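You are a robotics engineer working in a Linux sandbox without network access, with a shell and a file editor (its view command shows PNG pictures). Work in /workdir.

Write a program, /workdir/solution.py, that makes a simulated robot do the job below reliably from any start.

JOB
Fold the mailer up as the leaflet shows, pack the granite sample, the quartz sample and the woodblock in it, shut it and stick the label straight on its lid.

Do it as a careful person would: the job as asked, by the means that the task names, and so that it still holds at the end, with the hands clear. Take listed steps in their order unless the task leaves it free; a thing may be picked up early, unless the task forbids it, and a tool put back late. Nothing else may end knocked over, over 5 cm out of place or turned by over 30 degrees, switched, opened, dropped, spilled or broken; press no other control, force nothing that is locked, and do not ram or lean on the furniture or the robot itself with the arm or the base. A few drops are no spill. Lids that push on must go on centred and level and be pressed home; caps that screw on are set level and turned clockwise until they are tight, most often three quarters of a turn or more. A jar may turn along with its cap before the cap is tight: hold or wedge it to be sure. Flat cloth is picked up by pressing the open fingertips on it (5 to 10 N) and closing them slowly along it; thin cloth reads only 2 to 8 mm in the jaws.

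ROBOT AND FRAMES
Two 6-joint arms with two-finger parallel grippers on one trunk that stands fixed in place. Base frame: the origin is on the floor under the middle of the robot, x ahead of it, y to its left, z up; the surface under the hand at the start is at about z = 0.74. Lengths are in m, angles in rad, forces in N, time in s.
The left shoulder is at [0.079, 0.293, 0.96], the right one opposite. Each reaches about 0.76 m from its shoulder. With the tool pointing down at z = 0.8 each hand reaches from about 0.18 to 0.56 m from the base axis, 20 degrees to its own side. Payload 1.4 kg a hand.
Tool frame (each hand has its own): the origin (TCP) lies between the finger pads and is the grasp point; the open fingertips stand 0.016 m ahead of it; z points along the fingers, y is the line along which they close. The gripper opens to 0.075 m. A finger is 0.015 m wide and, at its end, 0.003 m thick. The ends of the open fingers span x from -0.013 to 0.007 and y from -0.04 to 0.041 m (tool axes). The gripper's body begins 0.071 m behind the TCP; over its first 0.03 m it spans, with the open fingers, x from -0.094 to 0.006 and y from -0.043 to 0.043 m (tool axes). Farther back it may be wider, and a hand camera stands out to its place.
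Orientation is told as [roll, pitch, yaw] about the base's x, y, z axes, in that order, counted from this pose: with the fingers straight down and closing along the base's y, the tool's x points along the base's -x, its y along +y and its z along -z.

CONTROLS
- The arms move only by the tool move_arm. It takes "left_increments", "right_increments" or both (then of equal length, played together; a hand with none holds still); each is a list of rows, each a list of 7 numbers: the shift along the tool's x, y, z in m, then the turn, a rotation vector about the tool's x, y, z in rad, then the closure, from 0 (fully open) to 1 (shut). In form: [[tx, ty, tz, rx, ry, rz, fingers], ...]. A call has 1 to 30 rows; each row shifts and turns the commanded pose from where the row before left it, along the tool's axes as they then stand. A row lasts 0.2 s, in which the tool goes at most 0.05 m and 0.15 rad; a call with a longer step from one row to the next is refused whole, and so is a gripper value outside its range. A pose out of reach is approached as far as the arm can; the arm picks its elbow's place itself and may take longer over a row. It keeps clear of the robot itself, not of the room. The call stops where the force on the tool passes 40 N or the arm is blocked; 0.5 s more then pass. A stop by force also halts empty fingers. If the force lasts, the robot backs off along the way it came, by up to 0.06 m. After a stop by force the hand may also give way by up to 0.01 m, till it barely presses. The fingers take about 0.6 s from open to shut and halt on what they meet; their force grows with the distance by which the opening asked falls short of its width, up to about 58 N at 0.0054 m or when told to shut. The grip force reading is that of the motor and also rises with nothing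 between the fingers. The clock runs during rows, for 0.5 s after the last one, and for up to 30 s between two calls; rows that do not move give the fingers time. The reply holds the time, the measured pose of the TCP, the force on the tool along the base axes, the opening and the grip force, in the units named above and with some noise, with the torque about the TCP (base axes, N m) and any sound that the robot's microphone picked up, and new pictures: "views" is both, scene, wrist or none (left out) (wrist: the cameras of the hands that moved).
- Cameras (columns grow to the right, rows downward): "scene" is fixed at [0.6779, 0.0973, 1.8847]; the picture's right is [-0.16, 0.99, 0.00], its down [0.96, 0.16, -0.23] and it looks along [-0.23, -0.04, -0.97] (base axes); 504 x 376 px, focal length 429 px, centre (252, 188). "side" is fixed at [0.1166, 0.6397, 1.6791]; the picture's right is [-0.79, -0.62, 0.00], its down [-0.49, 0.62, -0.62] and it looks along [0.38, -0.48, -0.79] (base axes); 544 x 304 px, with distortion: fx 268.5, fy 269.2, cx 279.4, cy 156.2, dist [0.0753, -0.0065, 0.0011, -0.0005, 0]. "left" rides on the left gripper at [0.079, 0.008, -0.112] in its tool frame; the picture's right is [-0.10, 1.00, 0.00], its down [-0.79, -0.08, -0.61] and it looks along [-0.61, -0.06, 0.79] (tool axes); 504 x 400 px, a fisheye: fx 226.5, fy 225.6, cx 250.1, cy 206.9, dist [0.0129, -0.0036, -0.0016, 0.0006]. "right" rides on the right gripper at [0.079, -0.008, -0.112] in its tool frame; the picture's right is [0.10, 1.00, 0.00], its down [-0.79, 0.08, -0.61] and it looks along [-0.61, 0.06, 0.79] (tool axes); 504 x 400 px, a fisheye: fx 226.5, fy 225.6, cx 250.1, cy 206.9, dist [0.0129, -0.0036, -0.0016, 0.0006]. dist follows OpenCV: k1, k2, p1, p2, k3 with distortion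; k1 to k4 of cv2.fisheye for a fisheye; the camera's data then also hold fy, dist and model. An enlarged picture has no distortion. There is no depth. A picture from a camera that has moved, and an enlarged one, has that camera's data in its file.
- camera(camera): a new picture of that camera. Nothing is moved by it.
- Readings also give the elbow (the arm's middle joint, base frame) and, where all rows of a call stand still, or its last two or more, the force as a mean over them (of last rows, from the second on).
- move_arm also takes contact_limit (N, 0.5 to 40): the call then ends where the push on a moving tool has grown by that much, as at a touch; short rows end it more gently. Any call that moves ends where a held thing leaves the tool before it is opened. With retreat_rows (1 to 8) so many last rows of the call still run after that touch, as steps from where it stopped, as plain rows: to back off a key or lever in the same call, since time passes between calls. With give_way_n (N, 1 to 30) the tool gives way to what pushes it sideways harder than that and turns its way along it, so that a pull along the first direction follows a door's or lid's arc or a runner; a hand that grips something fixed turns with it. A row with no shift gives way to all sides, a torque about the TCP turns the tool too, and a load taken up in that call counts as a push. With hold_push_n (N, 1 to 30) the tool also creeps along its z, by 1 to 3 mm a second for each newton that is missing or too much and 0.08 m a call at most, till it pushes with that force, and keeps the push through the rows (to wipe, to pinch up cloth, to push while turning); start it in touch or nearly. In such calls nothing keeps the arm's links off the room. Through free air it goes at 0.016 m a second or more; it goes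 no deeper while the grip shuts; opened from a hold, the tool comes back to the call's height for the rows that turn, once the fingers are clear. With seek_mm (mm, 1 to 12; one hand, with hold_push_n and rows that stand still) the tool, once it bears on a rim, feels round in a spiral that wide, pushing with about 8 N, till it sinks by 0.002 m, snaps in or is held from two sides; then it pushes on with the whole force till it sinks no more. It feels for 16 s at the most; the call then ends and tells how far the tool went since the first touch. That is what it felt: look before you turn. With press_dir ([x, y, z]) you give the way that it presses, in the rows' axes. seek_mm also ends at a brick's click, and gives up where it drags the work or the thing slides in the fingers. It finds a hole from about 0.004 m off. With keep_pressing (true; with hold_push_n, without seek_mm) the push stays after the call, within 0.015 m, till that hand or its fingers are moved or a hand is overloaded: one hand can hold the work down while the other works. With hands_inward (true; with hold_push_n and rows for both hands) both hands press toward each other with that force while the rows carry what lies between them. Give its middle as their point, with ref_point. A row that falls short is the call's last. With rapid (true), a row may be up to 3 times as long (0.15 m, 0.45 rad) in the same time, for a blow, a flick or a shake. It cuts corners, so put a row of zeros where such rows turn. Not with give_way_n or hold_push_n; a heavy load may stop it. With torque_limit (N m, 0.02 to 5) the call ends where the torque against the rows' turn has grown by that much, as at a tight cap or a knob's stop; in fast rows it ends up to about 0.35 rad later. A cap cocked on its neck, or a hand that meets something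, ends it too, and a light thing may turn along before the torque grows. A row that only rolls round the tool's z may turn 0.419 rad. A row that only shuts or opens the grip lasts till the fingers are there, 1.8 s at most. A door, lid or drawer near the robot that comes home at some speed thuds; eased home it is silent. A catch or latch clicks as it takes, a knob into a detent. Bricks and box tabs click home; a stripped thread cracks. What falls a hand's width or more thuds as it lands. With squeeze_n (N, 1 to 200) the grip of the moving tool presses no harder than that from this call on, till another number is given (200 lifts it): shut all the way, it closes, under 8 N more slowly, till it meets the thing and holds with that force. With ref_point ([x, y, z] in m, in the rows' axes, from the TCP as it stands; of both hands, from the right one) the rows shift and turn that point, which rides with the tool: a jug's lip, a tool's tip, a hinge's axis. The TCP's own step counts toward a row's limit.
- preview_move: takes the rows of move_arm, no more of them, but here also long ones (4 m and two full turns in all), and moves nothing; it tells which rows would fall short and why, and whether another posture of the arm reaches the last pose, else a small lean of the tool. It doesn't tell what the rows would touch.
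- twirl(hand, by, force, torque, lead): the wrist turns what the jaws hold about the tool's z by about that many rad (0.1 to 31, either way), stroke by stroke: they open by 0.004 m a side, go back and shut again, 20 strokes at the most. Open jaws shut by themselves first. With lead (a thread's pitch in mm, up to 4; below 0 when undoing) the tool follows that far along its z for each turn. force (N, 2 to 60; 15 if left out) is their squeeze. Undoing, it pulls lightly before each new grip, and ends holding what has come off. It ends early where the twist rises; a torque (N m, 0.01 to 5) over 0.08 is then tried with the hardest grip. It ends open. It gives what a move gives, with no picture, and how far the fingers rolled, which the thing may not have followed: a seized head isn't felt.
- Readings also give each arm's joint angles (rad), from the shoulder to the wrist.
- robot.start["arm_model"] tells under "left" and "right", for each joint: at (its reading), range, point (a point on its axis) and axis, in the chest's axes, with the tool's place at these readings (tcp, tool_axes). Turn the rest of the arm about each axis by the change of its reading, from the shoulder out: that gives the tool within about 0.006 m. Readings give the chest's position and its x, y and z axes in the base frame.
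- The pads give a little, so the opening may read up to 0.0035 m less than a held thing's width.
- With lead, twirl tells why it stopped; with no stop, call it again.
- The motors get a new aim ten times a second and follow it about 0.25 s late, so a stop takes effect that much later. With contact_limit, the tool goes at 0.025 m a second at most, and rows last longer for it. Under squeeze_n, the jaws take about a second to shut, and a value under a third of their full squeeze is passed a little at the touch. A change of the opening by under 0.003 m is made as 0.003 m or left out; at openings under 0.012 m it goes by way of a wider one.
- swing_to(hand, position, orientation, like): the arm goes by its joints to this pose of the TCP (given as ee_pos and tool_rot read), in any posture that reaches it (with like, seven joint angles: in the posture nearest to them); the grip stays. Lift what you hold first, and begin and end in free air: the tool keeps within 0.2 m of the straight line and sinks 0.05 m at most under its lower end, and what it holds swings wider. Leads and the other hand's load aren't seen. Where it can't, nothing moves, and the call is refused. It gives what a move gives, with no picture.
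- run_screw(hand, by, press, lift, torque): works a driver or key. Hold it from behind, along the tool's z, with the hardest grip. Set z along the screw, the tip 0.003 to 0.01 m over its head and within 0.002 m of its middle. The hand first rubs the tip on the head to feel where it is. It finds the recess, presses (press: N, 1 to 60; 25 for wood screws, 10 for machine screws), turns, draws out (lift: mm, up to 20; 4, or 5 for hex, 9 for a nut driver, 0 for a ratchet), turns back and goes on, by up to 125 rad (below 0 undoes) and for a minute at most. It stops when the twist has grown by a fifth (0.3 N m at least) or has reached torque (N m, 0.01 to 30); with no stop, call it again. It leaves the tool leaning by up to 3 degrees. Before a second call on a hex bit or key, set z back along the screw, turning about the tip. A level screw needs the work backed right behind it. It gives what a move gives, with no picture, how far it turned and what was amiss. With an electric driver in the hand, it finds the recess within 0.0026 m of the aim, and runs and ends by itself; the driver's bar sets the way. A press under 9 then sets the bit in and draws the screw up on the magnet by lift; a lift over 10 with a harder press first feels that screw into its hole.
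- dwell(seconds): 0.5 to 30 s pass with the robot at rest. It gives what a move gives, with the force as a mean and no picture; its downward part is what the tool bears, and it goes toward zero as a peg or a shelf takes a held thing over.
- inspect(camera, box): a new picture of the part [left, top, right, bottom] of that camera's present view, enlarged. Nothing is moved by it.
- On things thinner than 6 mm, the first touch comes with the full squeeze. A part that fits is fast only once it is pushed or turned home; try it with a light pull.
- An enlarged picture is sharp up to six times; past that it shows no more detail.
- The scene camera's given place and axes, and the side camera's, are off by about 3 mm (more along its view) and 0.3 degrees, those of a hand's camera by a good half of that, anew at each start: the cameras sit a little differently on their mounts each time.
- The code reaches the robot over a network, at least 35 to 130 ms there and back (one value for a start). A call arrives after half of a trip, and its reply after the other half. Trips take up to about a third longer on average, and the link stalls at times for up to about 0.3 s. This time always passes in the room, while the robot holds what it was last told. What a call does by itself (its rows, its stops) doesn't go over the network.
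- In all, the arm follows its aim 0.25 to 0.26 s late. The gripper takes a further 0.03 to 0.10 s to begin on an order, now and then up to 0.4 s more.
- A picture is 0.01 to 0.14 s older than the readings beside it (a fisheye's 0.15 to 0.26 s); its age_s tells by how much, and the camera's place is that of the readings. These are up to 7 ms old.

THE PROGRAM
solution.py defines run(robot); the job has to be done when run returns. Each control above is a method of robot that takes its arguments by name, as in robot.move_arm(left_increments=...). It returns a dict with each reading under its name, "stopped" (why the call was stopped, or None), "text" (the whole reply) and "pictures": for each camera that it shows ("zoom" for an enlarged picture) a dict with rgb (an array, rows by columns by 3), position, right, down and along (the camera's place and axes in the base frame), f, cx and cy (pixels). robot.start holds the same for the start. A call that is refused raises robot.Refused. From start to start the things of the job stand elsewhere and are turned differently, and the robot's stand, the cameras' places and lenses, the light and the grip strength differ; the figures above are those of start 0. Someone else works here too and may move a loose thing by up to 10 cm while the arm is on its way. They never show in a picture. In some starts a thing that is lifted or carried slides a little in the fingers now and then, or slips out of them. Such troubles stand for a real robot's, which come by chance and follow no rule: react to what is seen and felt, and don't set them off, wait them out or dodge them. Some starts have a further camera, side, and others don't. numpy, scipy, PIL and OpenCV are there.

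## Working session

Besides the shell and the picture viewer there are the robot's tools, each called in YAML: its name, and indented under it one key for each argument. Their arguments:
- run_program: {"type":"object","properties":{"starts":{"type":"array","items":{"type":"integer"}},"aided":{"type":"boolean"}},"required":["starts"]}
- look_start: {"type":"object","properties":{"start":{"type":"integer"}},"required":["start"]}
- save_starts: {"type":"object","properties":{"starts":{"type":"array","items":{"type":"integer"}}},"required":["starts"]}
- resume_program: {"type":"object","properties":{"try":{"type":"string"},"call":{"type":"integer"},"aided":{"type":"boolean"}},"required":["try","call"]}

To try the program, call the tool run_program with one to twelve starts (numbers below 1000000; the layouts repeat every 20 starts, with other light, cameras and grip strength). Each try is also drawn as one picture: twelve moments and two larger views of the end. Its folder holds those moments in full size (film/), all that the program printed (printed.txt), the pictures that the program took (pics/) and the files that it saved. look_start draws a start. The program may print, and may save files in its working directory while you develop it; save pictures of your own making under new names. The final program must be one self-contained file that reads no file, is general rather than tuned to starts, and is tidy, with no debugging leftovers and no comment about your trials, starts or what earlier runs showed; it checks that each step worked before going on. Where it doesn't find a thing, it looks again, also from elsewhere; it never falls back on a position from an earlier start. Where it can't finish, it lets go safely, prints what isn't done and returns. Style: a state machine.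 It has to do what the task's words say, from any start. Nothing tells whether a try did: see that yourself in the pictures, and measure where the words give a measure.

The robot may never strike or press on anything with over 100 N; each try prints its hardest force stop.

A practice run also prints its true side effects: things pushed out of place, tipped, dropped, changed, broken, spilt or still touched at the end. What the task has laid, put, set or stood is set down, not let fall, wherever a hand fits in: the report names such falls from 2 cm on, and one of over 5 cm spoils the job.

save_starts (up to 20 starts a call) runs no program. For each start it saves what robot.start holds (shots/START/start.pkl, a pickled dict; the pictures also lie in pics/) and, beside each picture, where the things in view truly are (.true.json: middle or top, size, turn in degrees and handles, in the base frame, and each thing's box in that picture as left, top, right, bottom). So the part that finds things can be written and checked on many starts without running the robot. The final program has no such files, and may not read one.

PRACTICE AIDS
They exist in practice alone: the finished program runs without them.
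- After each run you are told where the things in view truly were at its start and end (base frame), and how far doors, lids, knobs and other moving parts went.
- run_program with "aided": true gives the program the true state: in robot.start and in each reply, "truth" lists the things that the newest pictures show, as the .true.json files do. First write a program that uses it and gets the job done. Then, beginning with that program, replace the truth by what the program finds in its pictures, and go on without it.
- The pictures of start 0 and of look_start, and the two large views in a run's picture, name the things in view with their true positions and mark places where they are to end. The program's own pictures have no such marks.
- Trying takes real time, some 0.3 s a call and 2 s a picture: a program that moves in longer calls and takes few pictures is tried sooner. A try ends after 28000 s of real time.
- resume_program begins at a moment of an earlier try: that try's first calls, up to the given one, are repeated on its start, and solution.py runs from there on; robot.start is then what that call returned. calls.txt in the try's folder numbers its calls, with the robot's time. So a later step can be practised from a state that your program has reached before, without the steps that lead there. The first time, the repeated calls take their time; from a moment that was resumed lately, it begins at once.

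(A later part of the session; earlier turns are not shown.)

```bash
cd /workdir && cat src/j_lid.py src/k_label.py dev.py tools/build.py tools/plan.py tools/common.py tools/lg.sh tools/see.py
```

```text
class Closing(Packing):
    """The states that bend the lid's flaps and shut it."""

    def steady(self):
        """The helper presses on the top of its side wall, leaning well away from the lid."""
        self.work(helper=[dict(at=(-103, -25, 120), tool=(-10, 36, -28), gap=0, pad=0)], rest=2)
        self.observe(OTHER[self.hand])
        self.press_on(OTHER[self.hand], (-101, -25, 69), 16, (-10, 36, -28))
        self.note("hold")

    def wing(self):
        """The shut fingertips come from the side and swing the wing round until it nearly meets the lid."""
        def finger(a, behind=3.0, force=1.7):
            flap = Flap((92, 59 - 6 * cos_sin(a)[0] * bool(force), 120), (1, 0, 0), 54.5, (0, -1, 0))
            return dict(at=flap.at(a, 41, behind + np.interp(a, (0, 70), (5, 0))), push=flap.push(a, 0, force),
                        tool=blend(a, (0, 60, 110, 165), [(0, 4, 60), (0, 12, 58), (0, 40, 45), (0, 58, 20)]))

        first = finger(0, 22, 0)
        self.work([dict(first, at=first["at"] + (45, -30, 10), gap=0, pad=0), dict(at=first["at"] + (45, 0, 0)), first])
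        for begin, end in ((0, 45), (54, 99), (108, 162)):
            self.work([finger(a) for a in sweep(begin, end, 9)], rest=1)
            self.note("wing")
        self.rig.wait(8)
        self.work([finger(a, force=0) for a in sweep(162, 75, 22)] + [dict(at=(140, -10, 130))], rest=2)
        self.note("wing bent", (self.hand, "side"))
        self.mailer = self.mailer.folded({self.hand + " wing": 90})

    def wings(self):
        for self.hand in ("left", "right"):
            self.steady()
            self.wing()
            if self.hand == "left":
                self.work(helper=self.lift_off("right", 120))
        return "tuck"

    @staticmethod
    def tuck_flap(lid, u=0.0):
        """The tuck flap for a lid shut by so many degrees; its angle counts from upright."""
        crease = Flap((u, 59, 64.5), (0, 0, 1), 114.4, (0, -1, 0)).at(lid, 114.4)
        return Flap(crease, (0, 0, 1), 57.6, (0, -1, 0))

    def tuck(self):
        """The tuck flap is taken by its corner and cranked over."""
        self.hand = "right"

        def grip(angle, out=0.0, force=0.0):
            lid = np.interp(angle, (0, 40, 105), (0, 0, -27))
            pose = rot(EY, -math.radians(lid + angle)) @ tool(90, 48)
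            at = self.tuck_flap(lid, 46).at(lid + angle, 32) - out * rot(EZ, math.pi / 2) @ pose[:, 2]
            return dict(at=at, tool=pose, push=(0, force * (1.2 - lid / 20), 0))

        self.work([dict(at=(170, 20, 200), tool=(60, 45, 0)), dict(grip(0, 60), gap=70, pad=0), dict(grip(0), pace=15), dict(gap=0, rows=4)],
                  rest=2, squeeze_n=200)
        self.note("gripped", (self.hand, "side"))
        for begin, end in ((0, 78), (84, 105)):
            self.work([grip(a, force=1) for a in sweep(begin, end, 6)], rest=1)
            self.note("cranked", (self.hand, "side"))
        self.work([grip(a) for a in sweep(105, 52, 8)] + [dict(gap=30, rows=3), grip(52, 60)], rest=1)
        self.note("tuck bent", (self.hand, "side"))
        self.observe(self.hand, {"lid": -5, "tuck": 54})
        return "shut"

    def shut(self):
        """One fingertip keeps the tuck flap bent in while the other draws the lid down, and then presses it home."""
        self.hand = "right"
        cover = Flap((40, 59, 64.5), (0, 0, 1), 114.4, (0, -1, 0))

        def jaws(lid, tuck, spare=0.0, closing=0.0):
            flap, swing = self.tuck_flap(lid, 40), np.interp(lid, (5, 60), (-4, 28))
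            radius = np.interp(lid, (10, 50, 70), (45, 42, 32))
            depth, aside = radius * np.array(cos_sin(180 + swing - lid - tuck))
            gap = aside + max(depth, 0) * math.tan(math.radians(max(lid - swing, 0))) + 3
            push = flap.push(lid + tuck, 0, np.interp(tuck, (50, 95), (0, 2.6))) + cover.push(lid, 0, closing)
            return dict(at=flap.at(lid + tuck, radius, 1.5) + (0, 0, 3), tool=rot(EY, -math.radians(swing)) @ tool(90, 42),
                        gap=min(gap + spare, 75), pad=1, push=push, rows=3)

        lid, tuck = self.mailer.angles["lid"], self.mailer.angles["tuck"]
        first = jaws(lid, tuck, 26)
        self.work([dict(at=(130, -10, 235), tool=(70, 45, 0)), dict(first, at=first["at"] + (0, 0, 25))],
                  self.lift_off("left", 100) + [dict(at=(-170, -30, 130))], rest=1)
        self.note("over", (self.hand, "side"))
        self.work([first, jaws(lid + 3, 70, 22, -0.5), jaws(lid + 5, 85, 20, -0.7), jaws(lid + 5, 100, 18, -0.7), jaws(lid + 5, 114, 16, -0.3)], rest=1)
        self.note("pushed", (self.hand, "side"))
        closing = 2.6
        for lid in (lid + 9, 17, 26, 35, 44, 52, 59, 65, 70):
            self.work([jaws(lid, np.interp(lid, (35, 52, 62, 72), (109, 113, 113, 108)), 0, closing)], rest=1)
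            self.note("pushed %d %.1f" % (lid, closing), (self.hand, "side") if lid in (35, 59, 70) else None)
            closing = np.clip(closing + 0.09 * (self.aim_of(self.hand) - self.place_of(self.hand)) @ cover.along(lid + 70), 1, 6)
        self.work([dict(at=cover.at(75, 88, 4.5), tool=rot(EY, -0.2) @ tool(90, 40), pad=-1, gap=44, push=(0, -1, -3), rows=3),
                   dict(at=cover.at(81, 93, 4.5), tool=(90, 36, 0), gap=50, rows=3)], rest=1)
        self.note("opened", (self.hand, "side"))
        self.work([dict(at=cover.at(90, 95, 3), pace=5, push=(0, 0, -4)), dict(push=(0, 0, -8), rows=2)], rest=2)
        self.note("pressed", (self.hand, "side"))
        self.work(self.lift_off("right", 130), rest=2)
        self.mailer = self.mailer.folded({"lid": 91, "tuck": 88})
        self.note("shut", ("right", "side", "scene"))
        return "take_label"


LABEL_BERTH = 22
PINCHED = 14


def pincers(heading, pitch, spin):
    """The tool pointing so many degrees below level, jaws one above the other, and turned by `spin` in their plane."""
    return tool(heading, 90 - pitch) @ rot(EZ, -math.pi / 2) @ rot(EY, math.radians(spin))


class Job(Closing):
    """The states that take the label and stick it on."""

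    def label_grip(self, label):
        """The pitch at the feeder, the spin and the pitch over the lid that leave the arm most room."""
        arm, ahead = self.arms["right"], np.array([math.cos(label[2]), math.sin(label[2]), 0])
        edge, table = np.r_[label[:2], LABEL_LEVEL] - 0.04 * ahead, [Box((0.6, 0, 0), (1, 2, 0.2), TABLE - 0.2)]

        def room(places, heading, spin):
            return max((min(0.02, *(arm.leeway(dict(at=at, tool=pincers(heading, pitch, spin), pad=1, gap=0.02), table)
                                    for at in places)) - 2e-4 * pitch, pitch) for pitch in range(25, 61, 5))

        options = []
        for spin in range(-30, 31, 10):
            taking = room([edge + 0.014 * (ahead - EZ), edge - 0.012 * (ahead + EZ), edge + 0.05 * EZ], math.degrees(label[2]), spin)
            laying = room([self.mailer.at(LABEL_BERTH, v, z) for v, z in ((-10, 115), (-25, 68), (-55, 72))],
                          math.degrees(self.mailer.yaw) + 90, spin)
            options.append((min(taking[0], laying[0]) + 0.3 * (taking[0] + laying[0]) - 1e-4 * abs(spin), taking[1], spin, laying[1]))
        return max(options)[1:]

    def take_label(self):
        self.hand = "right"
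        self.park(*SIDE)
        arm, label = self.arms["right"], self.find_label()
        pitch, self.spin, self.pitch = self.label_grip(label)
        ahead = np.array([math.cos(label[2]), math.sin(label[2]), 0])
        edge = np.r_[label[:2], LABEL_LEVEL] - 0.04 * ahead
        below = PINCHED * math.tan(math.radians(pitch)) + 2
        pose = pincers(math.degrees(label[2]), pitch, self.spin)

        def place(depth, height):
            return edge + (depth * ahead + height * EZ) * MM

        gap = min((below + 12) / cos_sin(pitch)[0], 70)
        self.rig.go({"right": [dict(at=place(-12, 50), tool=pose, gap=gap * MM, pad=1), dict(at=place(-12, -below), pace=0.012)]}, rest=2)
        self.note("before %s %s %s" % (pitch, self.spin, self.pitch), ("right", "label"))
        edge -= arm.tip - arm.aim["at"]
        self.rig.go({"right": [dict(at=place(PINCHED, -below), pace=0.005)]}, rest=2)
        self.note("under", ("right", "label"))
        self.rig.go({"right": [dict(at=place(PINCHED - 1, 0), gap=0.0, rows=8)]}, rest=3, squeeze_n=200)
        self.note("pinched", ("right", "label"))
        self.rig.go({"right": [dict(at=place(PINCHED + 2, 20), pace=0.005)]}, rest=1)
        self.note("peeling", ("right", "label"))
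        self.rig.go({"right": [dict(at=place(PINCHED + 14, 50), pace=0.006), dict(at=place(PINCHED + 14, 85), pace=0.01)]}, rest=2)
        self.note("peeled", ("right", "label"))
        return "lay_label"

    def lay_label(self):
        self.hand = "right"
        free, pose = 80 - PINCHED, pincers(0, self.pitch, self.spin)

        def tips(angle, above=0.0):
            c, s = cos_sin(angle)
            return np.array([LABEL_BERTH, 42 - free * c, 66 + free * s + above])

        self.work([dict(at=tips(self.pitch, 50), tool=pose, pace=15), dict(at=tips(self.pitch, 15), pace=10)], rest=2)
        self.observe("right")
        self.note("over", ("right", "side", "scene"))
        miss = self.place_of("right") - self.aim_of("right")
        self.work([dict(at=tips(self.pitch, 0) - miss, pace=4), dict(at=tips(self.pitch - 12) - miss, pace=4)], rest=2)
        self.note("touched", ("right", "side"))
        self.work([dict(at=tips(a) - miss) for a in sweep(self.pitch - 12, 5, 3)], rest=2)
        self.note("laid", ("right", "side", "scene"))
        self.work(helper=[dict(at=(-40, 25, 130), tool=(-78, 31, -18), gap=0, pad=0)])
        self.press_on("left", (LABEL_BERTH, 24, 68), 6, (-78, 31, -18))
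        self.note("held", ("right", "left", "side"))
        self.work([dict(gap=8, rows=3)], rest=1)
        self.note("opened", ("right", "side"))
        self.work([dict(at=tips(5) - miss + (0, -30, 0), pace=4)], rest=1)
        self.note("withdrawn", ("right", "side"))
        self.work([dict(at=(90, -60, 130))], self.lift_off("left", 100), rest=1)
        return "rub"

    def rub(self):
        """The label is rubbed down in three strokes, from the end that already sticks."""
        self.hand, pose = "right", (20, 38, 0)
        self.work([dict(at=(70, -10, 120), tool=pose, gap=0, pad=0)], [dict(at=(-72, 0, 100), tool=(-30, 30, -25))])
        self.press_on("left", (-72, 0, 67), 16, (-30, 30, -25))
        for u in LABEL_BERTH + np.array([0, 19, -17]):
            self.press_on("right", (u, 42, 69), 3, pose)
            u, v, z = self.aim_of("right")
            self.work([dict(push=(0, -1.5, -3)), dict(at=(u, v - 97, z - 1), pace=7)], [dict(push=(0, 2.5, -16))], rest=1)
            self.note("rubbed")
            self.work(self.lift_off("right", 88), [dict(push=(0, 0, -16))])
        self.park(*SIDE)
        self.note("end", ("side", "scene"))
        return None


import base64, pickle, time, traceback
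np.set_printoptions(precision=1, suppress=True, linewidth=200)
LOG = open("log.txt", "w"); TRACE = open("trace.pkl", "wb")
def log(*a): print(*a, file=LOG, flush=True)
SHORT = {"front": "front wall", "back": "back wall", "lid": "lid", "tuck": "tuck flap"}
for _s in SIDE:
    SHORT.update({_s + " front ear": _s + " front ear", _s + " back ear": _s + " back ear", _s + " outer": _s + " outer wall",
                  _s + " top": _s + " wall top", _s + " inner": _s + " inner wall", _s + " wing": _s + " lid wing"})
def abbr(n): return "".join(w[0] for w in n.split()) if " " in n else n[:4]


class Tap:
    """Counts calls and keeps the truth."""
    def __init__(s, robot, n=0):
        s.r, s.n, s.start, s.Refused, s.truth, s.t = robot, n, robot.start, robot.Refused, {}, robot.start.get("t", 0)
        s.keep(robot.start); s.job = None
        if "left" not in (s.start.get("pictures") or {}):
            dummy = dict(rgb=np.zeros((4, 4, 3), np.uint8), position=[0, 0, 0], right=[1, 0, 0], down=[0, 1, 0], along=[0, 0, 1], f=1, cx=1, cy=1)
            s.start = {**s.start, "pictures": {"left": dummy, "right": dummy}}
    def keep(s, r):
        if r.get("truth"): s.truth = {e["name"]: e for e in r["truth"]}
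        s.t = r.get("t", s.t)
    def __getattr__(s, name):
        def call(**k):
            s.n += 1
            r = getattr(s.r, name)(**k); s.keep(r)
            rec = {q: v for q, v in r.items() if q not in ("pictures",)}
            rec.update(n=s.n, call=name, opts={q: v for q, v in k.items() if "incr" not in q}, cams=list(r.get("pictures") or []))
            j = s.job
            if j and j.mailer: rec.update(mailer=(j.mailer.p, j.mailer.R, dict(j.mailer.angles)), hand=j.hand, scene_error=j.rig.scene_error,
                arms={h: dict(offsets=a.offsets, mount=a.mount, shift=a.shift, camera=a.camera, q=a.true_angles - a.offsets, aim=a.aim) for h, a in j.arms.items()})
            pickle.dump(rec, TRACE); TRACE.flush()
            if name not in ("camera", "inspect"):
                for l in r["text"].split("\n"):
                    if not l.startswith(("t:", "left_", "right_", "chest")) and "joints allow" not in l and l.strip(): log("   TEXT #%d" % s.n, l[:200])
            return r
        return call


class Dev(Job):
    def __init__(s, robot):
        s.tap = Tap(robot); super().__init__(s.tap); s.tap.job = s
    def true_angles(s):
        return {n: s.tap.truth["mailer " + t]["now"] for n, t in SHORT.items() if "mailer " + t in s.tap.truth}
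    def true_pose(s):
        m = s.tap.truth.get("mailer")
        if not m or s.mailer is None: return ""
        return "pose err %s %.1f tilt %s" % ((s.mailer.at(0, 0, 1.5) - m["centre"]) @ s.mailer.R * 1000, math.degrees(wrap(s.mailer.yaw - math.radians(m["yaw"]))), m.get("tilt"))
    def hands(s, only_helper=False):
        out = ""
        for h in (s.hand, OTHER[s.hand]):
            a = s.arms[h]
            if (h == s.hand and not only_helper) or np.any(a.aim["push"]):
                out += " %s %s d%s F%s w%.1f/%.0f" % (h[0], np.round(s.aim_of(h)).astype(int), np.round(s.place_of(h) - s.aim_of(h)).astype(int), np.round(a.push @ s.mailer.R * (-SIDE[s.hand], 1, 1)).astype(int), a.width * 1000, a.reading.get(h + '_finger_force', 0))
        return out
    def note(s, tag, cams=None):
        if "dry" in s.tap.start: return
        if tag in ("hold", "slid"): return log(tag + s.hands(True))
        angles, pose, first = {}, "", s.tap.n + 1
        for c in cams or (s.hand,):
            if c in SIDE: s.rig.look(c)
            elif c in s.cams or c == "label":
                p, size = (s.arms["right"].tip, 0.08) if c == "label" else (s.mailer.at(0, 20, 40), 0.2) if s.mailer.angles["lid"] < 80 else (s.mailer.at(10, 0, 66), 0.09)
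                if c == "label": c = "side" if "side" in s.cams else "scene"
                pic = Picture(s.cams[c]); u, v = pic.project(p); k = size * pic.f[0] / np.linalg.norm(p - pic.position); H, W = pic.rgb.shape[:2]
                s.tap.inspect(camera=c, box=[int(max(0, u - k * W / H)), int(max(0, v - k)), int(min(W, u + k * W / H)), int(min(H, v + k))])
            angles.update(s.true_angles()); pose = s.true_pose() or pose
            e = s.tap.truth.get("label")
            if e and hasattr(s, "spin"): angles = {}; pose = "label %s yaw %.1f tilt %s size %s" % ((e["centre"] - s.mailer.p) @ s.mailer.R * 1000, e["yaw"] - math.degrees(s.mailer.yaw), e["tilt"], e["size"])
        log("%s #%d t%.0f" % (tag, first, s.tap.t) + s.hands(), "|", " ".join("%s=%.0f" % (abbr(n), a) for n, a in angles.items() if abs(a) > 1 or abs(s.mailer.angles[n]) > 1), "|", pose)
    def observe(s, hand=None, expect=None, *a, **k):
        if "dry" in s.tap.start:
            s.mailer = s.mailer.folded(expect or {}); return 200
        n = super().observe(hand, expect, *a, **k); t = s.true_angles()
        log("  look #%d %s n=%d" % (s.tap.n, hand, n), " ".join("%s %.0f/%s" % (abbr(m), s.mailer.angles[m], "%.0f" % t[m] if m in t else "?") for m in NAMES[1:] if m in (expect or {}) or abs(t.get(m, s.mailer.angles[m]) - s.mailer.angles[m]) > 3), s.true_pose())
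        if CHEAT: s.mailer = s.mailer.folded(t)
        return n
    def true_blocks(s):
        return [np.r_[e["centre"][:2], math.radians(e["yaw"] + 90)] for n, e in s.tap.truth.items() if n.endswith("sample") or n == "woodblock"]
    def find_blocks(s):
        if "dry" in s.tap.start: return [np.array([.54, .474, -.8]), np.array([.45, .324, .3]), np.array([.342, -.261, 1.2])][:len(s.berths)]
        s.rig.overview(); return [b for b in s.true_blocks() if np.linalg.norm(b[:2] - s.mailer.p[:2]) > 0.09]
    def find_label(s):
        if "dry" in s.tap.start: return np.array([.596, -.253, .03])
        s.rig.overview(); e = s.tap.truth["label"]; return np.r_[e["centre"][:2], math.radians(e["yaw"] + 90)]
    def sight_block(s, hand, block): return block
    def save(s, state):
        keep = {k: v for k, v in s.__dict__.items() if k not in ("tap", "rig", "arms", "cams", "mailer", "goal", "fixtures")}
        arms = {h: {k: v for k, v in a.__dict__.items()} for h, a in s.arms.items()}
        for a in arms.values(): a["reading"] = {k: v for k, v in a["reading"].items() if k not in ("pictures", "text", "truth")}
        cams = {c: {k: v for k, v in d.items() if k != "rgb"} | {"shape": np.shape(d["rgb"])} for c, d in s.cams.items()}
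        m = s.mailer and (s.mailer.p, s.mailer.R, s.mailer.angles)
        pickle.dump(dict(state=state, n=s.tap.n, t=s.tap.t, keep=keep, arms=arms, cams=cams, mailer=m, scene_error=s.rig.scene_error), open("state_%03d_%s.pkl" % (s.tap.n, state), "wb"))
    def restore(s, d):
        s.__dict__.update(d["keep"]); s.tap.n = d["n"]; s.mailer = Mailer(*d["mailer"]); s.rig.scene_error = d["scene_error"]
        for h, a in d["arms"].items(): s.arms[h].__dict__.update(a)
        s.cams = {c: {**v, "rgb": np.zeros(v["shape"], np.uint8) + 50} for c, v in d["cams"].items()}
        if START == "take_label": s.mailer = s.mailer.folded({"lid": 91, "tuck": 88})
        s.rig.scene = View(s.cams["scene"]); s.__dict__.setdefault("lane", 0.06); return d["state"] if d["state"] and not START else START


LAYOUTS = {(0.40, 0.05): (0.25, 0.04), (0.35, 0.12): (0.19, 0.08), (0.41, 0.06): (0.25, 0.06), (0.45, -0.04): (0.30, -0.03), (0.45, 0.02): (0.24, 0.01),
           (0.46, 0.19): (0.30, 0.10), (0.36, 0.13): (0.22, 0.10), (0.34, 0.09): (0.24, 0.02), (0.43, 0.05): (0.25, 0.0)}
def run(robot):
    job = Dev(robot); state = "survey"
    if "scene" in (robot.start.get("pictures") or {}) and robot.start.get("t", 0) == 0:
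        job.cams = {c: d for c, d in robot.start["pictures"].items() if c in ("scene", "side")}
        c = np.array(job.tap.truth["mailer"]["centre"][:2]) if "mailer" in job.tap.truth else np.zeros(2)
        _, job.lane = LAYOUTS[min(LAYOUTS, key=lambda k: np.linalg.norm(c - k))]
    else:
        saved = [pickle.loads(base64.b64decode(b)) for b in SAVED]
        key = lambda r: np.r_[r["left_ee_pos"], r["right_ee_pos"]]
        state = job.restore(min(saved, key=lambda d: np.linalg.norm(key(d["arms"]["left"]["reading"]) - key(robot.start)) if "left_ee_pos" in robot.start else 0))
    try:
        while state and state != STOP:
            log("== %s #%d t%.0f" % (state, job.tap.n, job.tap.t)); state = getattr(job, state)()
            job.tap.dwell(seconds=0.5); job.save(state)
    except Exception as e:
        log(traceback.format_exc() if not isinstance(e, Trouble) else "TROUBLE %s" % e); print("FAILED in", state, e); job.note("failed", ("left", "right", "side"))
"""build.py [stop=STATE] [cheat=0] [state pkl files...] -> solution.py (dev build)"""
import sys,glob,base64,os
opt=dict(a.split('=',1) for a in sys.argv[1:] if '=' in a)
src=''.join(open(f).read() for f in sorted(glob.glob('/workdir/src/[a-y]_*.py')))
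saved=[base64.b64encode(open(a,'rb').read()).decode() for a in sys.argv[1:] if '=' not in a]
src+='\n\nSTART=%r\nSTOP=%r\nCHEAT=%s\nSAVED=%r\n'%(opt.get('start'),opt.get('stop','-'),opt.get('cheat','1'),saved)+open('/workdir/dev.py').read()
if os.path.exists('/workdir/over.py'): src+='\n'+open('/workdir/over.py').read()
open('/workdir/solution.py','w').write(src)
"""plan.py [starts]: the planner on recorded scene pictures -> view/a.png"""
exec(open('/workdir/tools/common.py').read())
import time
RUN={i:'047_start%d'%i for i in [1,4,6,7,9,10,11,13,15,16,17,19]}
class R0: start=pickle.load(open('/workdir/shots/2/start.pkl','rb'))
class P(Job):
    def look_over(s,*a): return [s.view]
    def take_stock(s):
        if not s.blocks: super().take_stock()
    def drag(s,b,g):
        s.drags.append((b,g));s.blocks=[g if x is b else x for x in s.blocks]
        class Stop(Exception): pass
        def hover(hand,spot,h,pose,gap):
            bx=s.in_the_way(b);s.msg+=' lee%.0f'%(1000*min(s.arms[hand].leeway(dict(at=np.r_[p[:2],.76],tool=pose,pad=0,gap=0),bx) for p in (b,g)));raise Stop
        s.hover=hover
        try: super().drag(b,g)
        except Stop: pass
S=400;starts=[int(a) for a in sys.argv[1:]] or sorted([*RUN,0,2,3,12,14,18]);M=Image.new('RGB',(4*S*13//10,-(-len(starts)//4)*S*8//10))
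for k,i in enumerate(starts):
    j=P(R0);j.drags=[];j.msg=''
    f=sorted(glob.glob('/workdir/runs/%s/pics/*_scene.png'%RUN[i]))[1:] if i in RUN else glob.glob('/workdir/shots/%d/pics/*scene.png'%i)
    j.view=loadv(f[0]);j.mailer=search_blank(j.view);j.edge=near_edge(j.view);t0=time.time()
    Y,X=np.meshgrid(0.72-np.arange(S*13//10)/S,0.9-np.arange(S*8//10)/S)
    im=Image.fromarray(j.view.sample(np.stack([X,Y,np.full_like(X,0.74)],-1)));d=ImageDraw.Draw(im)
    px=lambda p:((0.72-p[1])*S,(0.9-p[0])*S)
    try:
        st=j.plan();t1=time.time()-t0
        rooms=[j.ground.room(laid_out(RIM,around_hub(h))).min() for a,b in zip([j.mailer]+j.strokes,j.strokes) for h in np.linspace(hub_of(a),np.r_[hub_of(b)[:2],a.yaw+wrap(b.yaw-a.yaw)],8)[1:]]
        j.msg+='strokes %d room %.0f A(%.3f %.2f %.0f) %.0f B %.2f %.0f'%(len(j.strokes),min(rooms)*1000,*j.middle_place.p[:2],math.degrees(j.middle_place.yaw)+90,j.ground.room(laid_out(np.r_[RIM,ROOM_TO_BEND],j.middle_place)).min()*1000,j.last_place.p[1],j.ground.room(laid_out(np.r_[RIM,ROOM_TO_FOLD],j.last_place)).min()*1000)
        while st=='clear' and len(j.drags)<7: st=j.clear()
        j.msg+=' drags %d merits %s'%(len(j.drags),[round(1000*j.grasp_for(b,j.in_the_way(b,j.last_place))[0]) for b in j.blocks])
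    except Trouble as e: j.msg+=' TROUBLE %s'%e
    print(i,j.msg,'%.1f/%.1fs'%(t1,time.time()-t0))
    if hasattr(j,'zone'):
        z=np.abs(j.zone.room(np.stack([X,Y],-1)))<0.0045;a=np.array(im);a[z]=(255,255,0);a[np.abs(j.ground.room(np.stack([X,Y],-1)))<0.0045]=(255,0,255);im=Image.fromarray(a);d=ImageDraw.Draw(im)
        d.line([px(hub_of(m)) for m in [j.mailer]+j.strokes],fill=(255,0,0),width=2)
        for m in j.strokes: d.line([px(hub_of(m)),px(m.at(0,120,0))],fill=(0,0,0))
        for p in laid_out(RIM,j.middle_place): d.point(px(p),fill=(0,255,255))
    for b,g in j.drags: d.line([px(b),px(g)],fill=(0,255,0))
    for b in j.blocks: d.polygon([px(p) for p in Box(b,BLOCK).corners[[0,2,6,4]]],outline=(0,255,0))
    d.text((3,3),str(i),fill=(0,255,0));M.paste(im,(k%4*im.width,k//4*im.height))
M.save('/workdir/view/a.png')
import sys,json,pickle,glob,os
_src=''.join(open(_f).read() for _f in sorted(glob.glob('/workdir/src/[a-y]_*.py')));open('/tmp/all.py','w').write(_src);exec(compile(_src,'/tmp/all.py','exec'))
def to_rpy(R): return Rotation.from_matrix(R @ DOWN).as_euler('xyz')
from PIL import Image,ImageDraw
np.set_printoptions(precision=4,suppress=True,linewidth=200)
def load(f):
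    f=f[:-4] if f.endswith('.png') else f
    d=json.load(open(f+'.json'));d['rgb']=np.array(Image.open(f+'.png').convert('RGB'));return Picture(d)
def plane(pic,o,a,b,ra,rb,res,grid=0.01):
    A,B=np.meshgrid(np.arange(ra[0],ra[1],res),np.arange(rb[1],rb[0],-res))
    im=Image.fromarray(pic.sample(o+A[...,None]*a+B[...,None]*b))
    if grid:
        d=ImageDraw.Draw(im,'RGBA')
        for k in range(int(np.ceil(ra[0]/grid)),int(ra[1]/grid)+1):
            x=(k*grid-ra[0])/res;d.line([x,0,x,im.height],fill=(0,255,255,160 if k%5==0 else 50))
            if k%2==0:d.text((x+1,0),str(round(k*grid*1000)),fill=(255,255,0))
        for k in range(int(np.ceil(rb[0]/grid)),int(rb[1]/grid)+1):
            y=(rb[1]-k*grid)/res;d.line([0,y,im.width,y],fill=(0,255,255,160 if k%5==0 else 50))
            if k%2==0:d.text((0,y),str(round(k*grid*1000)),fill=(255,255,0))
    return im
HALF=np.array([(0,-111),(8,-114),(11,-122),(100.5,-122),(100.5,-120.5),(130,-118.5),(155,-104),(155,-61.5),(167,-60.5),(167,-56.5),(234.5,-53.5),(234.5,53.5),(167,56.5),(167,60.5),(155,61.5),(155,104),(130,118.5),(100.5,120.5),(100,126.5),(110,131),(120,139),(130,150),(138,161),(146.5,174),(146.5,211.5),(92.5,230),(92.5,237),(87.5,237),(87.5,272),(86,280),(81,287.5),(74,292.5),(65,294)])*1e-3
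OUT=np.r_[HALF,HALF[::-1]*[-1,1]]
def truth(i):
    th={}
    for f in glob.glob(f'/workdir/shots/{i}/pics/*.true.json'):
        for e in json.load(open(f))['things']: th[e['name']]=e
    return th
def loadv(f):
    f=f[:-4] if f.endswith('.png') else f
    d=json.load(open(f+'.json'));d['rgb']=np.array(Image.open(f+'.png').convert('RGB'));return View(d)
def overlay(v,m,scale=2,guess=None,allrim=False):
    im=Image.fromarray(v.rgb).resize((v.rgb.shape[1]*scale,v.rgb.shape[0]*scale),Image.BICUBIC);d=ImageDraw.Draw(im)
    def dots(px,col):
        for x,y in (px+0.5)*scale-0.5: d.rectangle([x-.5,y-.5,x+.5,y+.5],fill=col)
    if guess: dots(outline_points(v,guess)[2],(255,255,0))
    if allrim:
        fr=list(m.frames().values());dots(v.project(np.array([fr[n][1]+fr[n][0][:,:2]@uv*MM for n,uv in zip(RIM_PANEL,RIM_PLACE)])),(0,255,255))
    _,P,px,ac=outline_points(v,m)
    if len(px):
        e=find_edges(v,px,ac,3);ok=np.abs(e)<1.2;dots(px[ok],(0,255,0));dots(px[~ok],(255,0,0))
    return im
def trace(run):
    """calls of a dev run; pictures get their file as rec['file']"""
    d=sorted(glob.glob('/workdir/runs/%s*'%run),key=len)[0] if not run.startswith('/') else run;out=[]
    with open(d+'/trace.pkl','rb') as f:
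        while True:
            try: out.append(pickle.load(f))
            except EOFError: break
    fs=[f for f in sorted(glob.glob(d+'/pics/*.png'),key=lambda f:int(os.path.basename(f).split('_')[0]))]
    pics=[r for r in out if r['cams']]
    for r,f in zip(pics[::-1],fs[::-1]):
        assert f.endswith(r['cams'][0]+'.png'),(f,r['cams']);r['file']=f
    return {r['n']:r for r in out}
def placed(rec):
    """the view of a traced picture, where the program took it to be"""
    v=loadv(rec['file']);c=rec['cams'][0]
    if c in SIDE:
        a=Arm.__new__(Arm);a.hand=c;a.home=solve_arm(c,np.array([0.38,0.3*SIDE[c],0.85]),DOWN);a.__dict__.update({k:x for k,x in rec['arms'][c].items() if k!='q'});a.place_view(v,rec['arms'][c]['q'])
    elif rec['opts'].get('camera')=='scene':
        v.position=v.position+rec['scene_error'][:3];v.axes=v.axes@from_rotvec(rec['scene_error'][3:]).T
    return v
#!/bin/bash
# lg.sh [run dir]: log of the newest run
d=${1:-$(ls -d /workdir/runs/* | tail -1)}; [ -d "$d" ] || d=$(ls -d /workdir/runs/$1* | tail -1); echo $d; cut -c1-300 $d/log.txt | sed 's/pose err//; s/tilt 0$//'
"""see.py cols scale RUN:n,n,.. [RUN:n..] -> view/a.png (pictures by call number)"""
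exec(open('/workdir/tools/common.py').read())
cols,scale=int(sys.argv[1]),float(sys.argv[2]);ims=[]
for a in sys.argv[3:]:
    run,ns=a.split(':');tr=trace(run)
    for n in ns.split(','):
        over=n.endswith('o');r=tr[int(n.rstrip('o'))]
        im=overlay(placed(r),Mailer(*r['mailer']),1,allrim=True) if over else Image.open(r['file']).convert('RGB')
        if r['cams'][0] in SIDE: im=im.rotate(180)
        im=im.resize((int(im.width*scale),int(im.height*scale)),Image.BICUBIC);ImageDraw.Draw(im).text((3,3),'%s #%s %s'%(run,n,r['opts'].get('camera')),fill=(255,255,0));ims.append(im)
W,H=max(i.width for i in ims),max(i.height for i in ims)
M=Image.new('RGB',(W*min(cols,len(ims)),H*-(-len(ims)//cols)))
for k,im in enumerate(ims): M.paste(im,(k%cols*W,k//cols*H))
M.save('/workdir/view/a.png')
```

View /workdir/view/a.png

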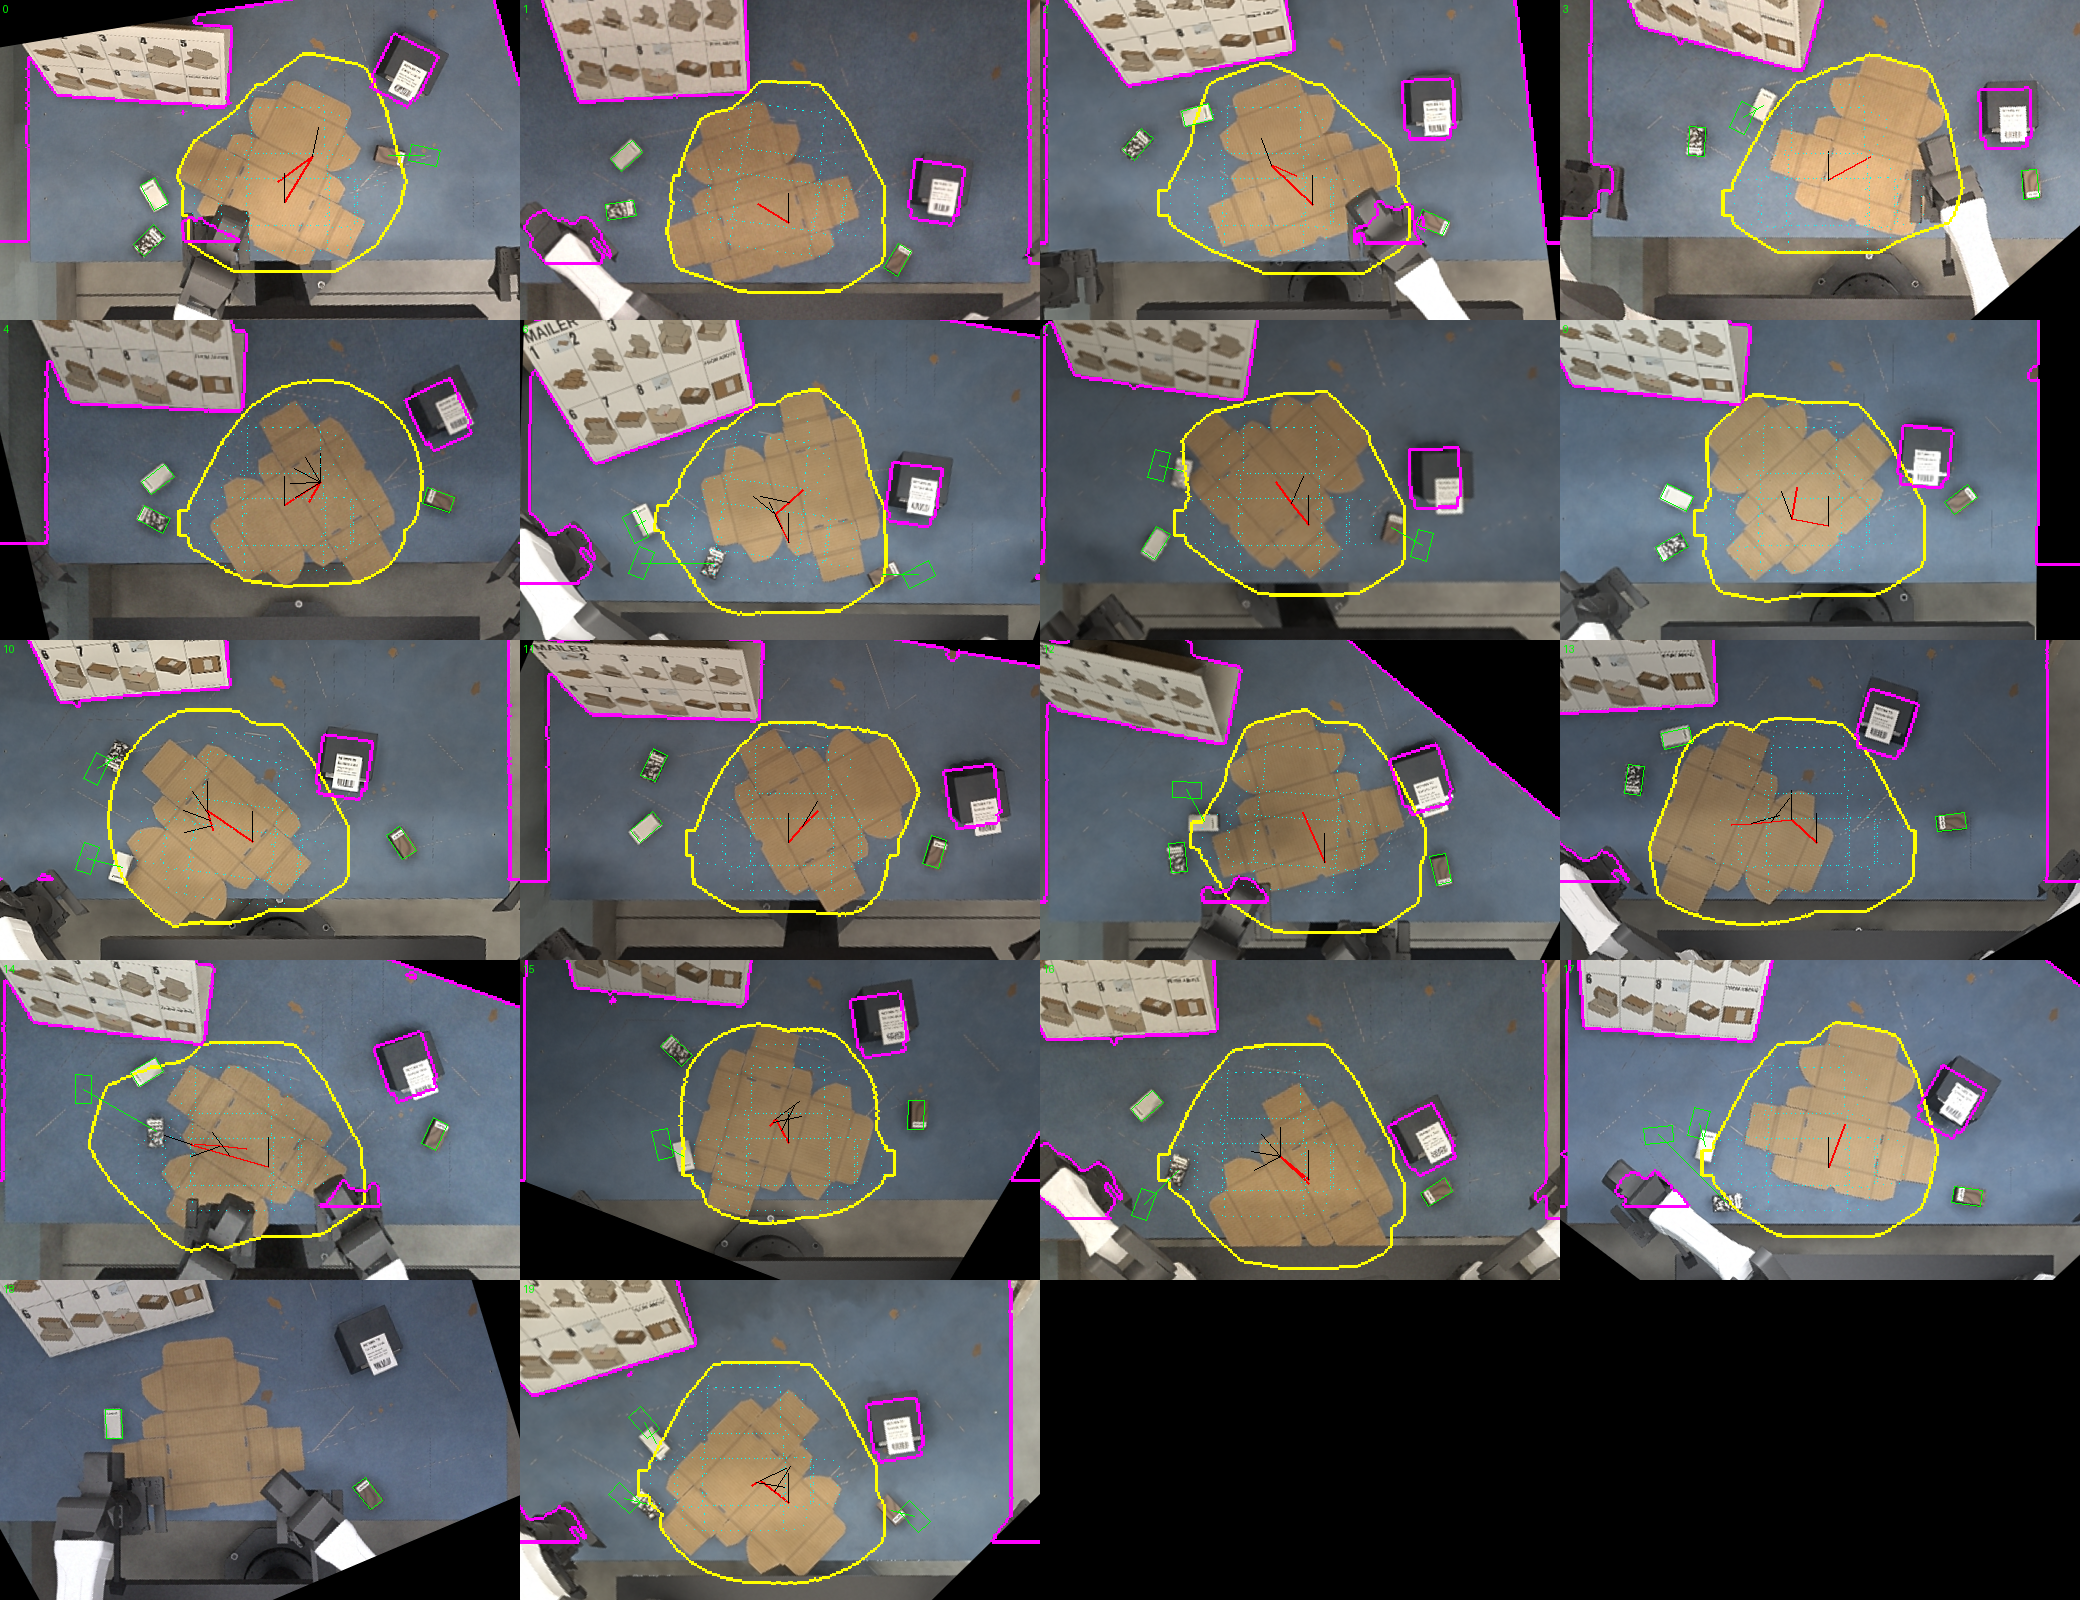

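```bash
cd /workdir && cat tools/dry.py tools/body.py tools/layouts.py; ls runs | tail -20; ls shots
```

```text
"""dry.py STATE cx cy [yaw=-90] [angles as name:deg ...] [stop=STATE] : runs states without physics, reports tight spots"""
import sys,os,pickle,functools,warnings,inspect as _i
warnings.simplefilter('ignore')
os.makedirs('/tmp/dry',exist_ok=True);os.chdir('/tmp/dry')
exec(compile(open('/workdir/solution.py').read(),'solution.py','exec'));exec(open('/workdir/tools/body.py').read())
@functools.lru_cache(None)
def cloud(w): return hand_cloud(w*0.001)
def gaps(st):
    C={};B={};out={}
    for h,(p,R,w) in st.items():
        C[h]=cloud(int(round(w*200))*5)@R.T+p;q=solve_arm(h,p,R);out['m'+h[0]]=margin(h,p,R)*1000/17.45
        B[h]=arm_balls(h,q) if q is not None else np.array([[0,0,5.,0]]*9)
        out['cam'+h[0]]=(C[h][-12:,2].min()-0.74)*1000
        allp=np.r_[np.c_[C[h],np.zeros(len(C[h]))],B[h][8:]]
        d=np.maximum(np.abs(allp[:,:3]-[0.0,0,0.865])-[0.13,0.39,0.025],0);out['body'+h[0]]=(np.linalg.norm(d,axis=1)-allp[:,3]).min()*1000
    d=cKDTree(C['left']).query(C['right'],distance_upper_bound=0.06)[0].min()
    for a,b in (('left','right'),('right','left')):
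        d=min(d,(cKDTree(C[a]).query(B[b][:,:3])[0]-B[b][:,3]).min())
    d=min(d,(np.linalg.norm(B['left'][:,None,:3]-B['right'][None,:,:3],axis=2)-B['left'][:,None,3]-B['right'][None,:,3]).min())
    out['hh']=d*1000
    return out
_g=np.stack(np.meshgrid(np.arange(-240,240,3.),np.arange(-122,295,3.)),-1).reshape(-1,2);_n=panel_at(_g)
GRID={n:np.r_[_g[_n==i],RIM_PLACE[RIM_PANEL==i]] for i,n in enumerate(NAMES)}
def hand_depth(pts,p,R,w):
    """rough signed distance (mm) of points to the hand"""
    x,y,z=((pts-p)@R).T;h=TIP-z;ay=np.abs(y)
    x0,t=np.interp(h,FINGER[:,0],FINGER[:,1]),np.interp(h,FINGER[:,0],FINGER[:,2])
    fin=np.max([-h,h-0.08,(x0-x)*0.72,x-0.007,w/2-ay,ay-w/2-t],0)
    body=np.max([0.071-h+0.009,h-0.105,-0.096-x,x-0.007,ay-0.043],0)
    cyl=np.max([0.1-h,h-0.21,np.hypot(x+0.044,y)-0.031],0)
    cam=np.max([np.abs(x-0.088)-0.016,ay-0.019,np.abs(h-0.138)-0.016],0)
    rod=np.max([np.abs(x-0.035)-0.05,ay-0.006,np.abs(h-0.138)-0.006],0)
    return np.min([fin,body,cyl,cam,rod],0)*1000
def touching(m,h,p,R,w,lim=3):
    out={}
    q=solve_arm(h,p,R);B=arm_balls(h,q)[8:] if q is not None else np.zeros((0,4))
    for n,(Rn,pn) in m.frames().items():
        pts=pn+GRID[n]@Rn[:,:2].T*MM;d=hand_depth(pts,p,R,w).min()-1.5
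        if len(B) and pts[:,2].max()>0.85: d=min(d,(np.linalg.norm(pts[:,None]-B[:,:3],axis=2)-B[:,3]).min()*1000)
        if d<lim and (pts[:,2].max()>0.75 or d<-3): out[h[0]+':'+abbr(n)]=d
    return out
class Fake:
    class Refused(Exception): pass
    def __init__(s):
        s.start=pickle.load(open('/workdir/shots/2/start.pkl','rb'));s.start['dry']=1
    def dwell(s,**k): return dict(s.start,text='')
    camera=inspect=dwell
def dry_move(s,ways,rest=0,**opt):
    aims={h:s.arms[h].steps(w) for h,w in ways.items()};n=max(map(len,aims.values()))+rest
    plans={h:s.arms[h].commands(a+a[-1:]*(n-len(a))) for h,a in aims.items()};worst={}
    def keep(d,i):
        for k,v in d.items():
            if v<worst.get(k,(999,))[0]: worst[k]=(v,i)
    for i in range(n):
        for h in ways:
            a=s.arms[h];a.commanded,a.drag,a.aim=plans[h][i]
        if i%STRIDE and i<n-1: continue
        keep({k:v for k,v in gaps({h:(*a.commanded,a.aim['gap']) for h,a in s.arms.items()}).items() if k[:3]!='cam'},i)
        keep({k+('' if k[:3]=='cam' else "'"):v for k,v in gaps({h:(*a.tcp(a.aim),a.aim['gap']) for h,a in s.arms.items()}).items()},i)
        for h in ways:
            if JOB.mailer: keep(touching(JOB.mailer,h,*s.arms[h].tcp(s.arms[h].aim),s.arms[h].aim['gap']),i)
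    for h,a in s.arms.items():
        p,R=a.tcp(a.aim);q=solve_arm(h,p,R);P,A,_,_=chain(h,q);q=q+FLEX*(np.cross(A,p-P)@a.aim['push']);p,R=chain(h,q)[2:]
        a.reading={**a.reading,h+'_joint angles':np.insert(q,2,0),h+'_width':0.04 if abs(a.aim['gap']-0.03)<1e-6 else a.aim['gap'],h+'_ee_pos':p,h+'_wrist_force':-a.aim['push'],h+'_tool_rot':Rotation.from_matrix(R@DOWN).as_euler('xyz')}
    JOB.tap.t+=0.2*n+0.7;s.clicks+=1
    lim={'m':6,'c':22,'b':28,'h':15}
    bad=' '.join('%s=%.0f@%d'%(k,v,i) for k,(v,i) in worst.items() if ':' in k or v<lim[k[0]])
    fr=[f for f in _i.stack() if f.filename=='solution.py' and f.function not in ('go','work','move','run')]
    if bad: print('  ','<'.join('%s:%d'%(f.function,f.lineno) for f in fr[:2]),JOB.hand[0],'n=%d'%n,bad)
    return True
Rig.move=dry_move;STRIDE=2
def setup(cx,cy,yaw=-90,angles={}):
    global JOB
    JOB=Dev(Fake());JOB.mailer=None;JOB.edge=cx-0.1;JOB.lane=cy;JOB.park(*SIDE);JOB.mailer=Mailer.lying(cx,cy,math.radians(yaw),angles);JOB.goal=Mailer.lying(cx,cy,-math.pi/2);return JOB
if __name__=='__main__':
    a=sys.argv[1:];opt=dict(x.split('=') for x in a if '=' in x);full={abbr(n):n for n in NAMES}
    for pos in [x for x in a if ',' in x]:
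        job=setup(*map(float,pos.split(',')),angles={full[x.split(':')[0]]:float(x.split(':')[1]) for x in a if ':' in x});state=a[0];print('--',pos)
        while state and state!=opt.get('stop'):
            t=job.tap.t;name=state;state=getattr(job,state)();print(name,'%.0f s'%(job.tap.t-t))
from scipy.spatial import cKDTree

TIP = 0.016
FINGER = np.array([[0, -5, 2.5], [20, -23, 7], [30, -33, 9], [52, -54, 19], [68, -94, 26], [80, -94, 27]]) * 1e-3


def hand_cloud(opening, pitch=0.008):
    """Points on the hand's skin in the tool's frame."""
    pts = []
    for h in np.r_[0, 0.004, np.arange(0.008, 0.081, pitch)]:
        x0, t = np.interp(h, FINGER[:, 0], FINGER[:, 1]), np.interp(h, FINGER[:, 0], FINGER[:, 2])
        for x in np.linspace(x0, 0.007, int((0.007 - x0) / pitch) + 2):
            pts += [(x, s * (opening / 2 + y), h) for s in (-1, 1) for y in (0, t / 2, t)]
    pts += [(x, y, h) for x in np.linspace(-0.096, 0.007, 11) for y in np.linspace(-0.043, 0.043, 9) for h in (0.08, 0.105)]
    pts += [(-0.044 + 0.029 * math.cos(a), 0.029 * math.sin(a), h)
            for a in np.linspace(0, 6.28, 16) for h in np.arange(0.11, 0.17, 0.011)]
    pts += [(-0.093, y, 0.126) for y in (-0.016, 0, 0.016)]
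    pts += [(x, 0, 0.138) for x in np.arange(-0.01, 0.08, 0.01)]
    pts += [(0.088 + a, y, 0.138 + b) for a, b in ((0.016, 0), (0, 0.016), (-0.016, 0), (0, -0.016)) for y in (-0.019, 0, 0.019)]
    pts = np.array(pts)
    pts[:, 2] = TIP - pts[:, 2]
    return pts


def arm_balls(hand, q):
    """Centres and radii of balls that cover the arm from its shoulder to its wrist."""
    P, A, _, _ = chain(hand, q)
    balls = []
    for a, b, r in ((P[1], P[2], 0.045), (P[2], P[3], 0.045), (P[3], P[4], 0.045)):
        balls += [(*(a + (b - a) * k), r) for k in np.linspace(0, 1, int(np.linalg.norm(b - a) / 0.03) + 2)]
    balls += [(*(P[4] + A[4] * SIDE[hand] * k), 0.037) for k in (0.03, 0.06)]
    return np.array(balls)
exec(open('/workdir/tools/common.py').read())
S=330;M=Image.new('RGB',(5*S*13//10,4*S),(255,255,255))
names=set()
for i in range(20):
    t=truth(i);im=Image.new('RGB',(S*13//10,S),(230,235,245));d=ImageDraw.Draw(im)
    def px(p): return ((0.72-p[1])*S/1.0, (1.0-p[0])*S/1.0+0.1*S)
    v=loadv(glob.glob('/workdir/shots/%d/pics/*scene.png'%i)[0])
    Y,X=np.meshgrid(0.72-np.arange(im.width)/S,1.1-np.arange(S)/S)
    im=Image.fromarray(v.sample(np.stack([X,Y,np.full_like(X,0.74)],-1)));d=ImageDraw.Draw(im)
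    for n,e in t.items():
        names.add(n)
        if n.endswith('sample') or n in('woodblock','label','label feeder') or 'leaf' in n:
            R=rot(EZ,math.radians(e['yaw']))[:2,:2];c=np.array(e['centre'][:2]);h=np.array(e['size'][:2])/2
            d.polygon([px(c+R@(h*k)) for k in ((1,1),(1,-1),(-1,-1),(-1,1))],outline=(255,0,0))
    for x in (0.2,0.4,0.6,0.8): d.line([px((x,0.72)),px((x,0.68))],fill=(255,255,0));d.text(px((x,0.68)),str(x),fill=(255,255,0))
    for y in (-0.4,-0.2,0,0.2,0.4): d.line([px((0.1,y)),px((0.14,y))],fill=(255,255,0))
    d.text((3,3),str(i),fill=(0,255,0))
    M.paste(im,(i%5*im.width,i//5*S))
M.save('/workdir/view/a.png');print(M.size,[n for n in names if not n.startswith('mailer ')])
039_start2
040_start2
041_start2
042_start2
043_start2
044_start2
045_start2
046_start2
047_start1
047_start10
047_start11
047_start13
047_start15
047_start16
047_start17
047_start19
047_start4
047_start6
047_start7
047_start9
0
1
10
11
12
13
14
15
16
17
18
19
2
3
4
5
6
7
8
9
```

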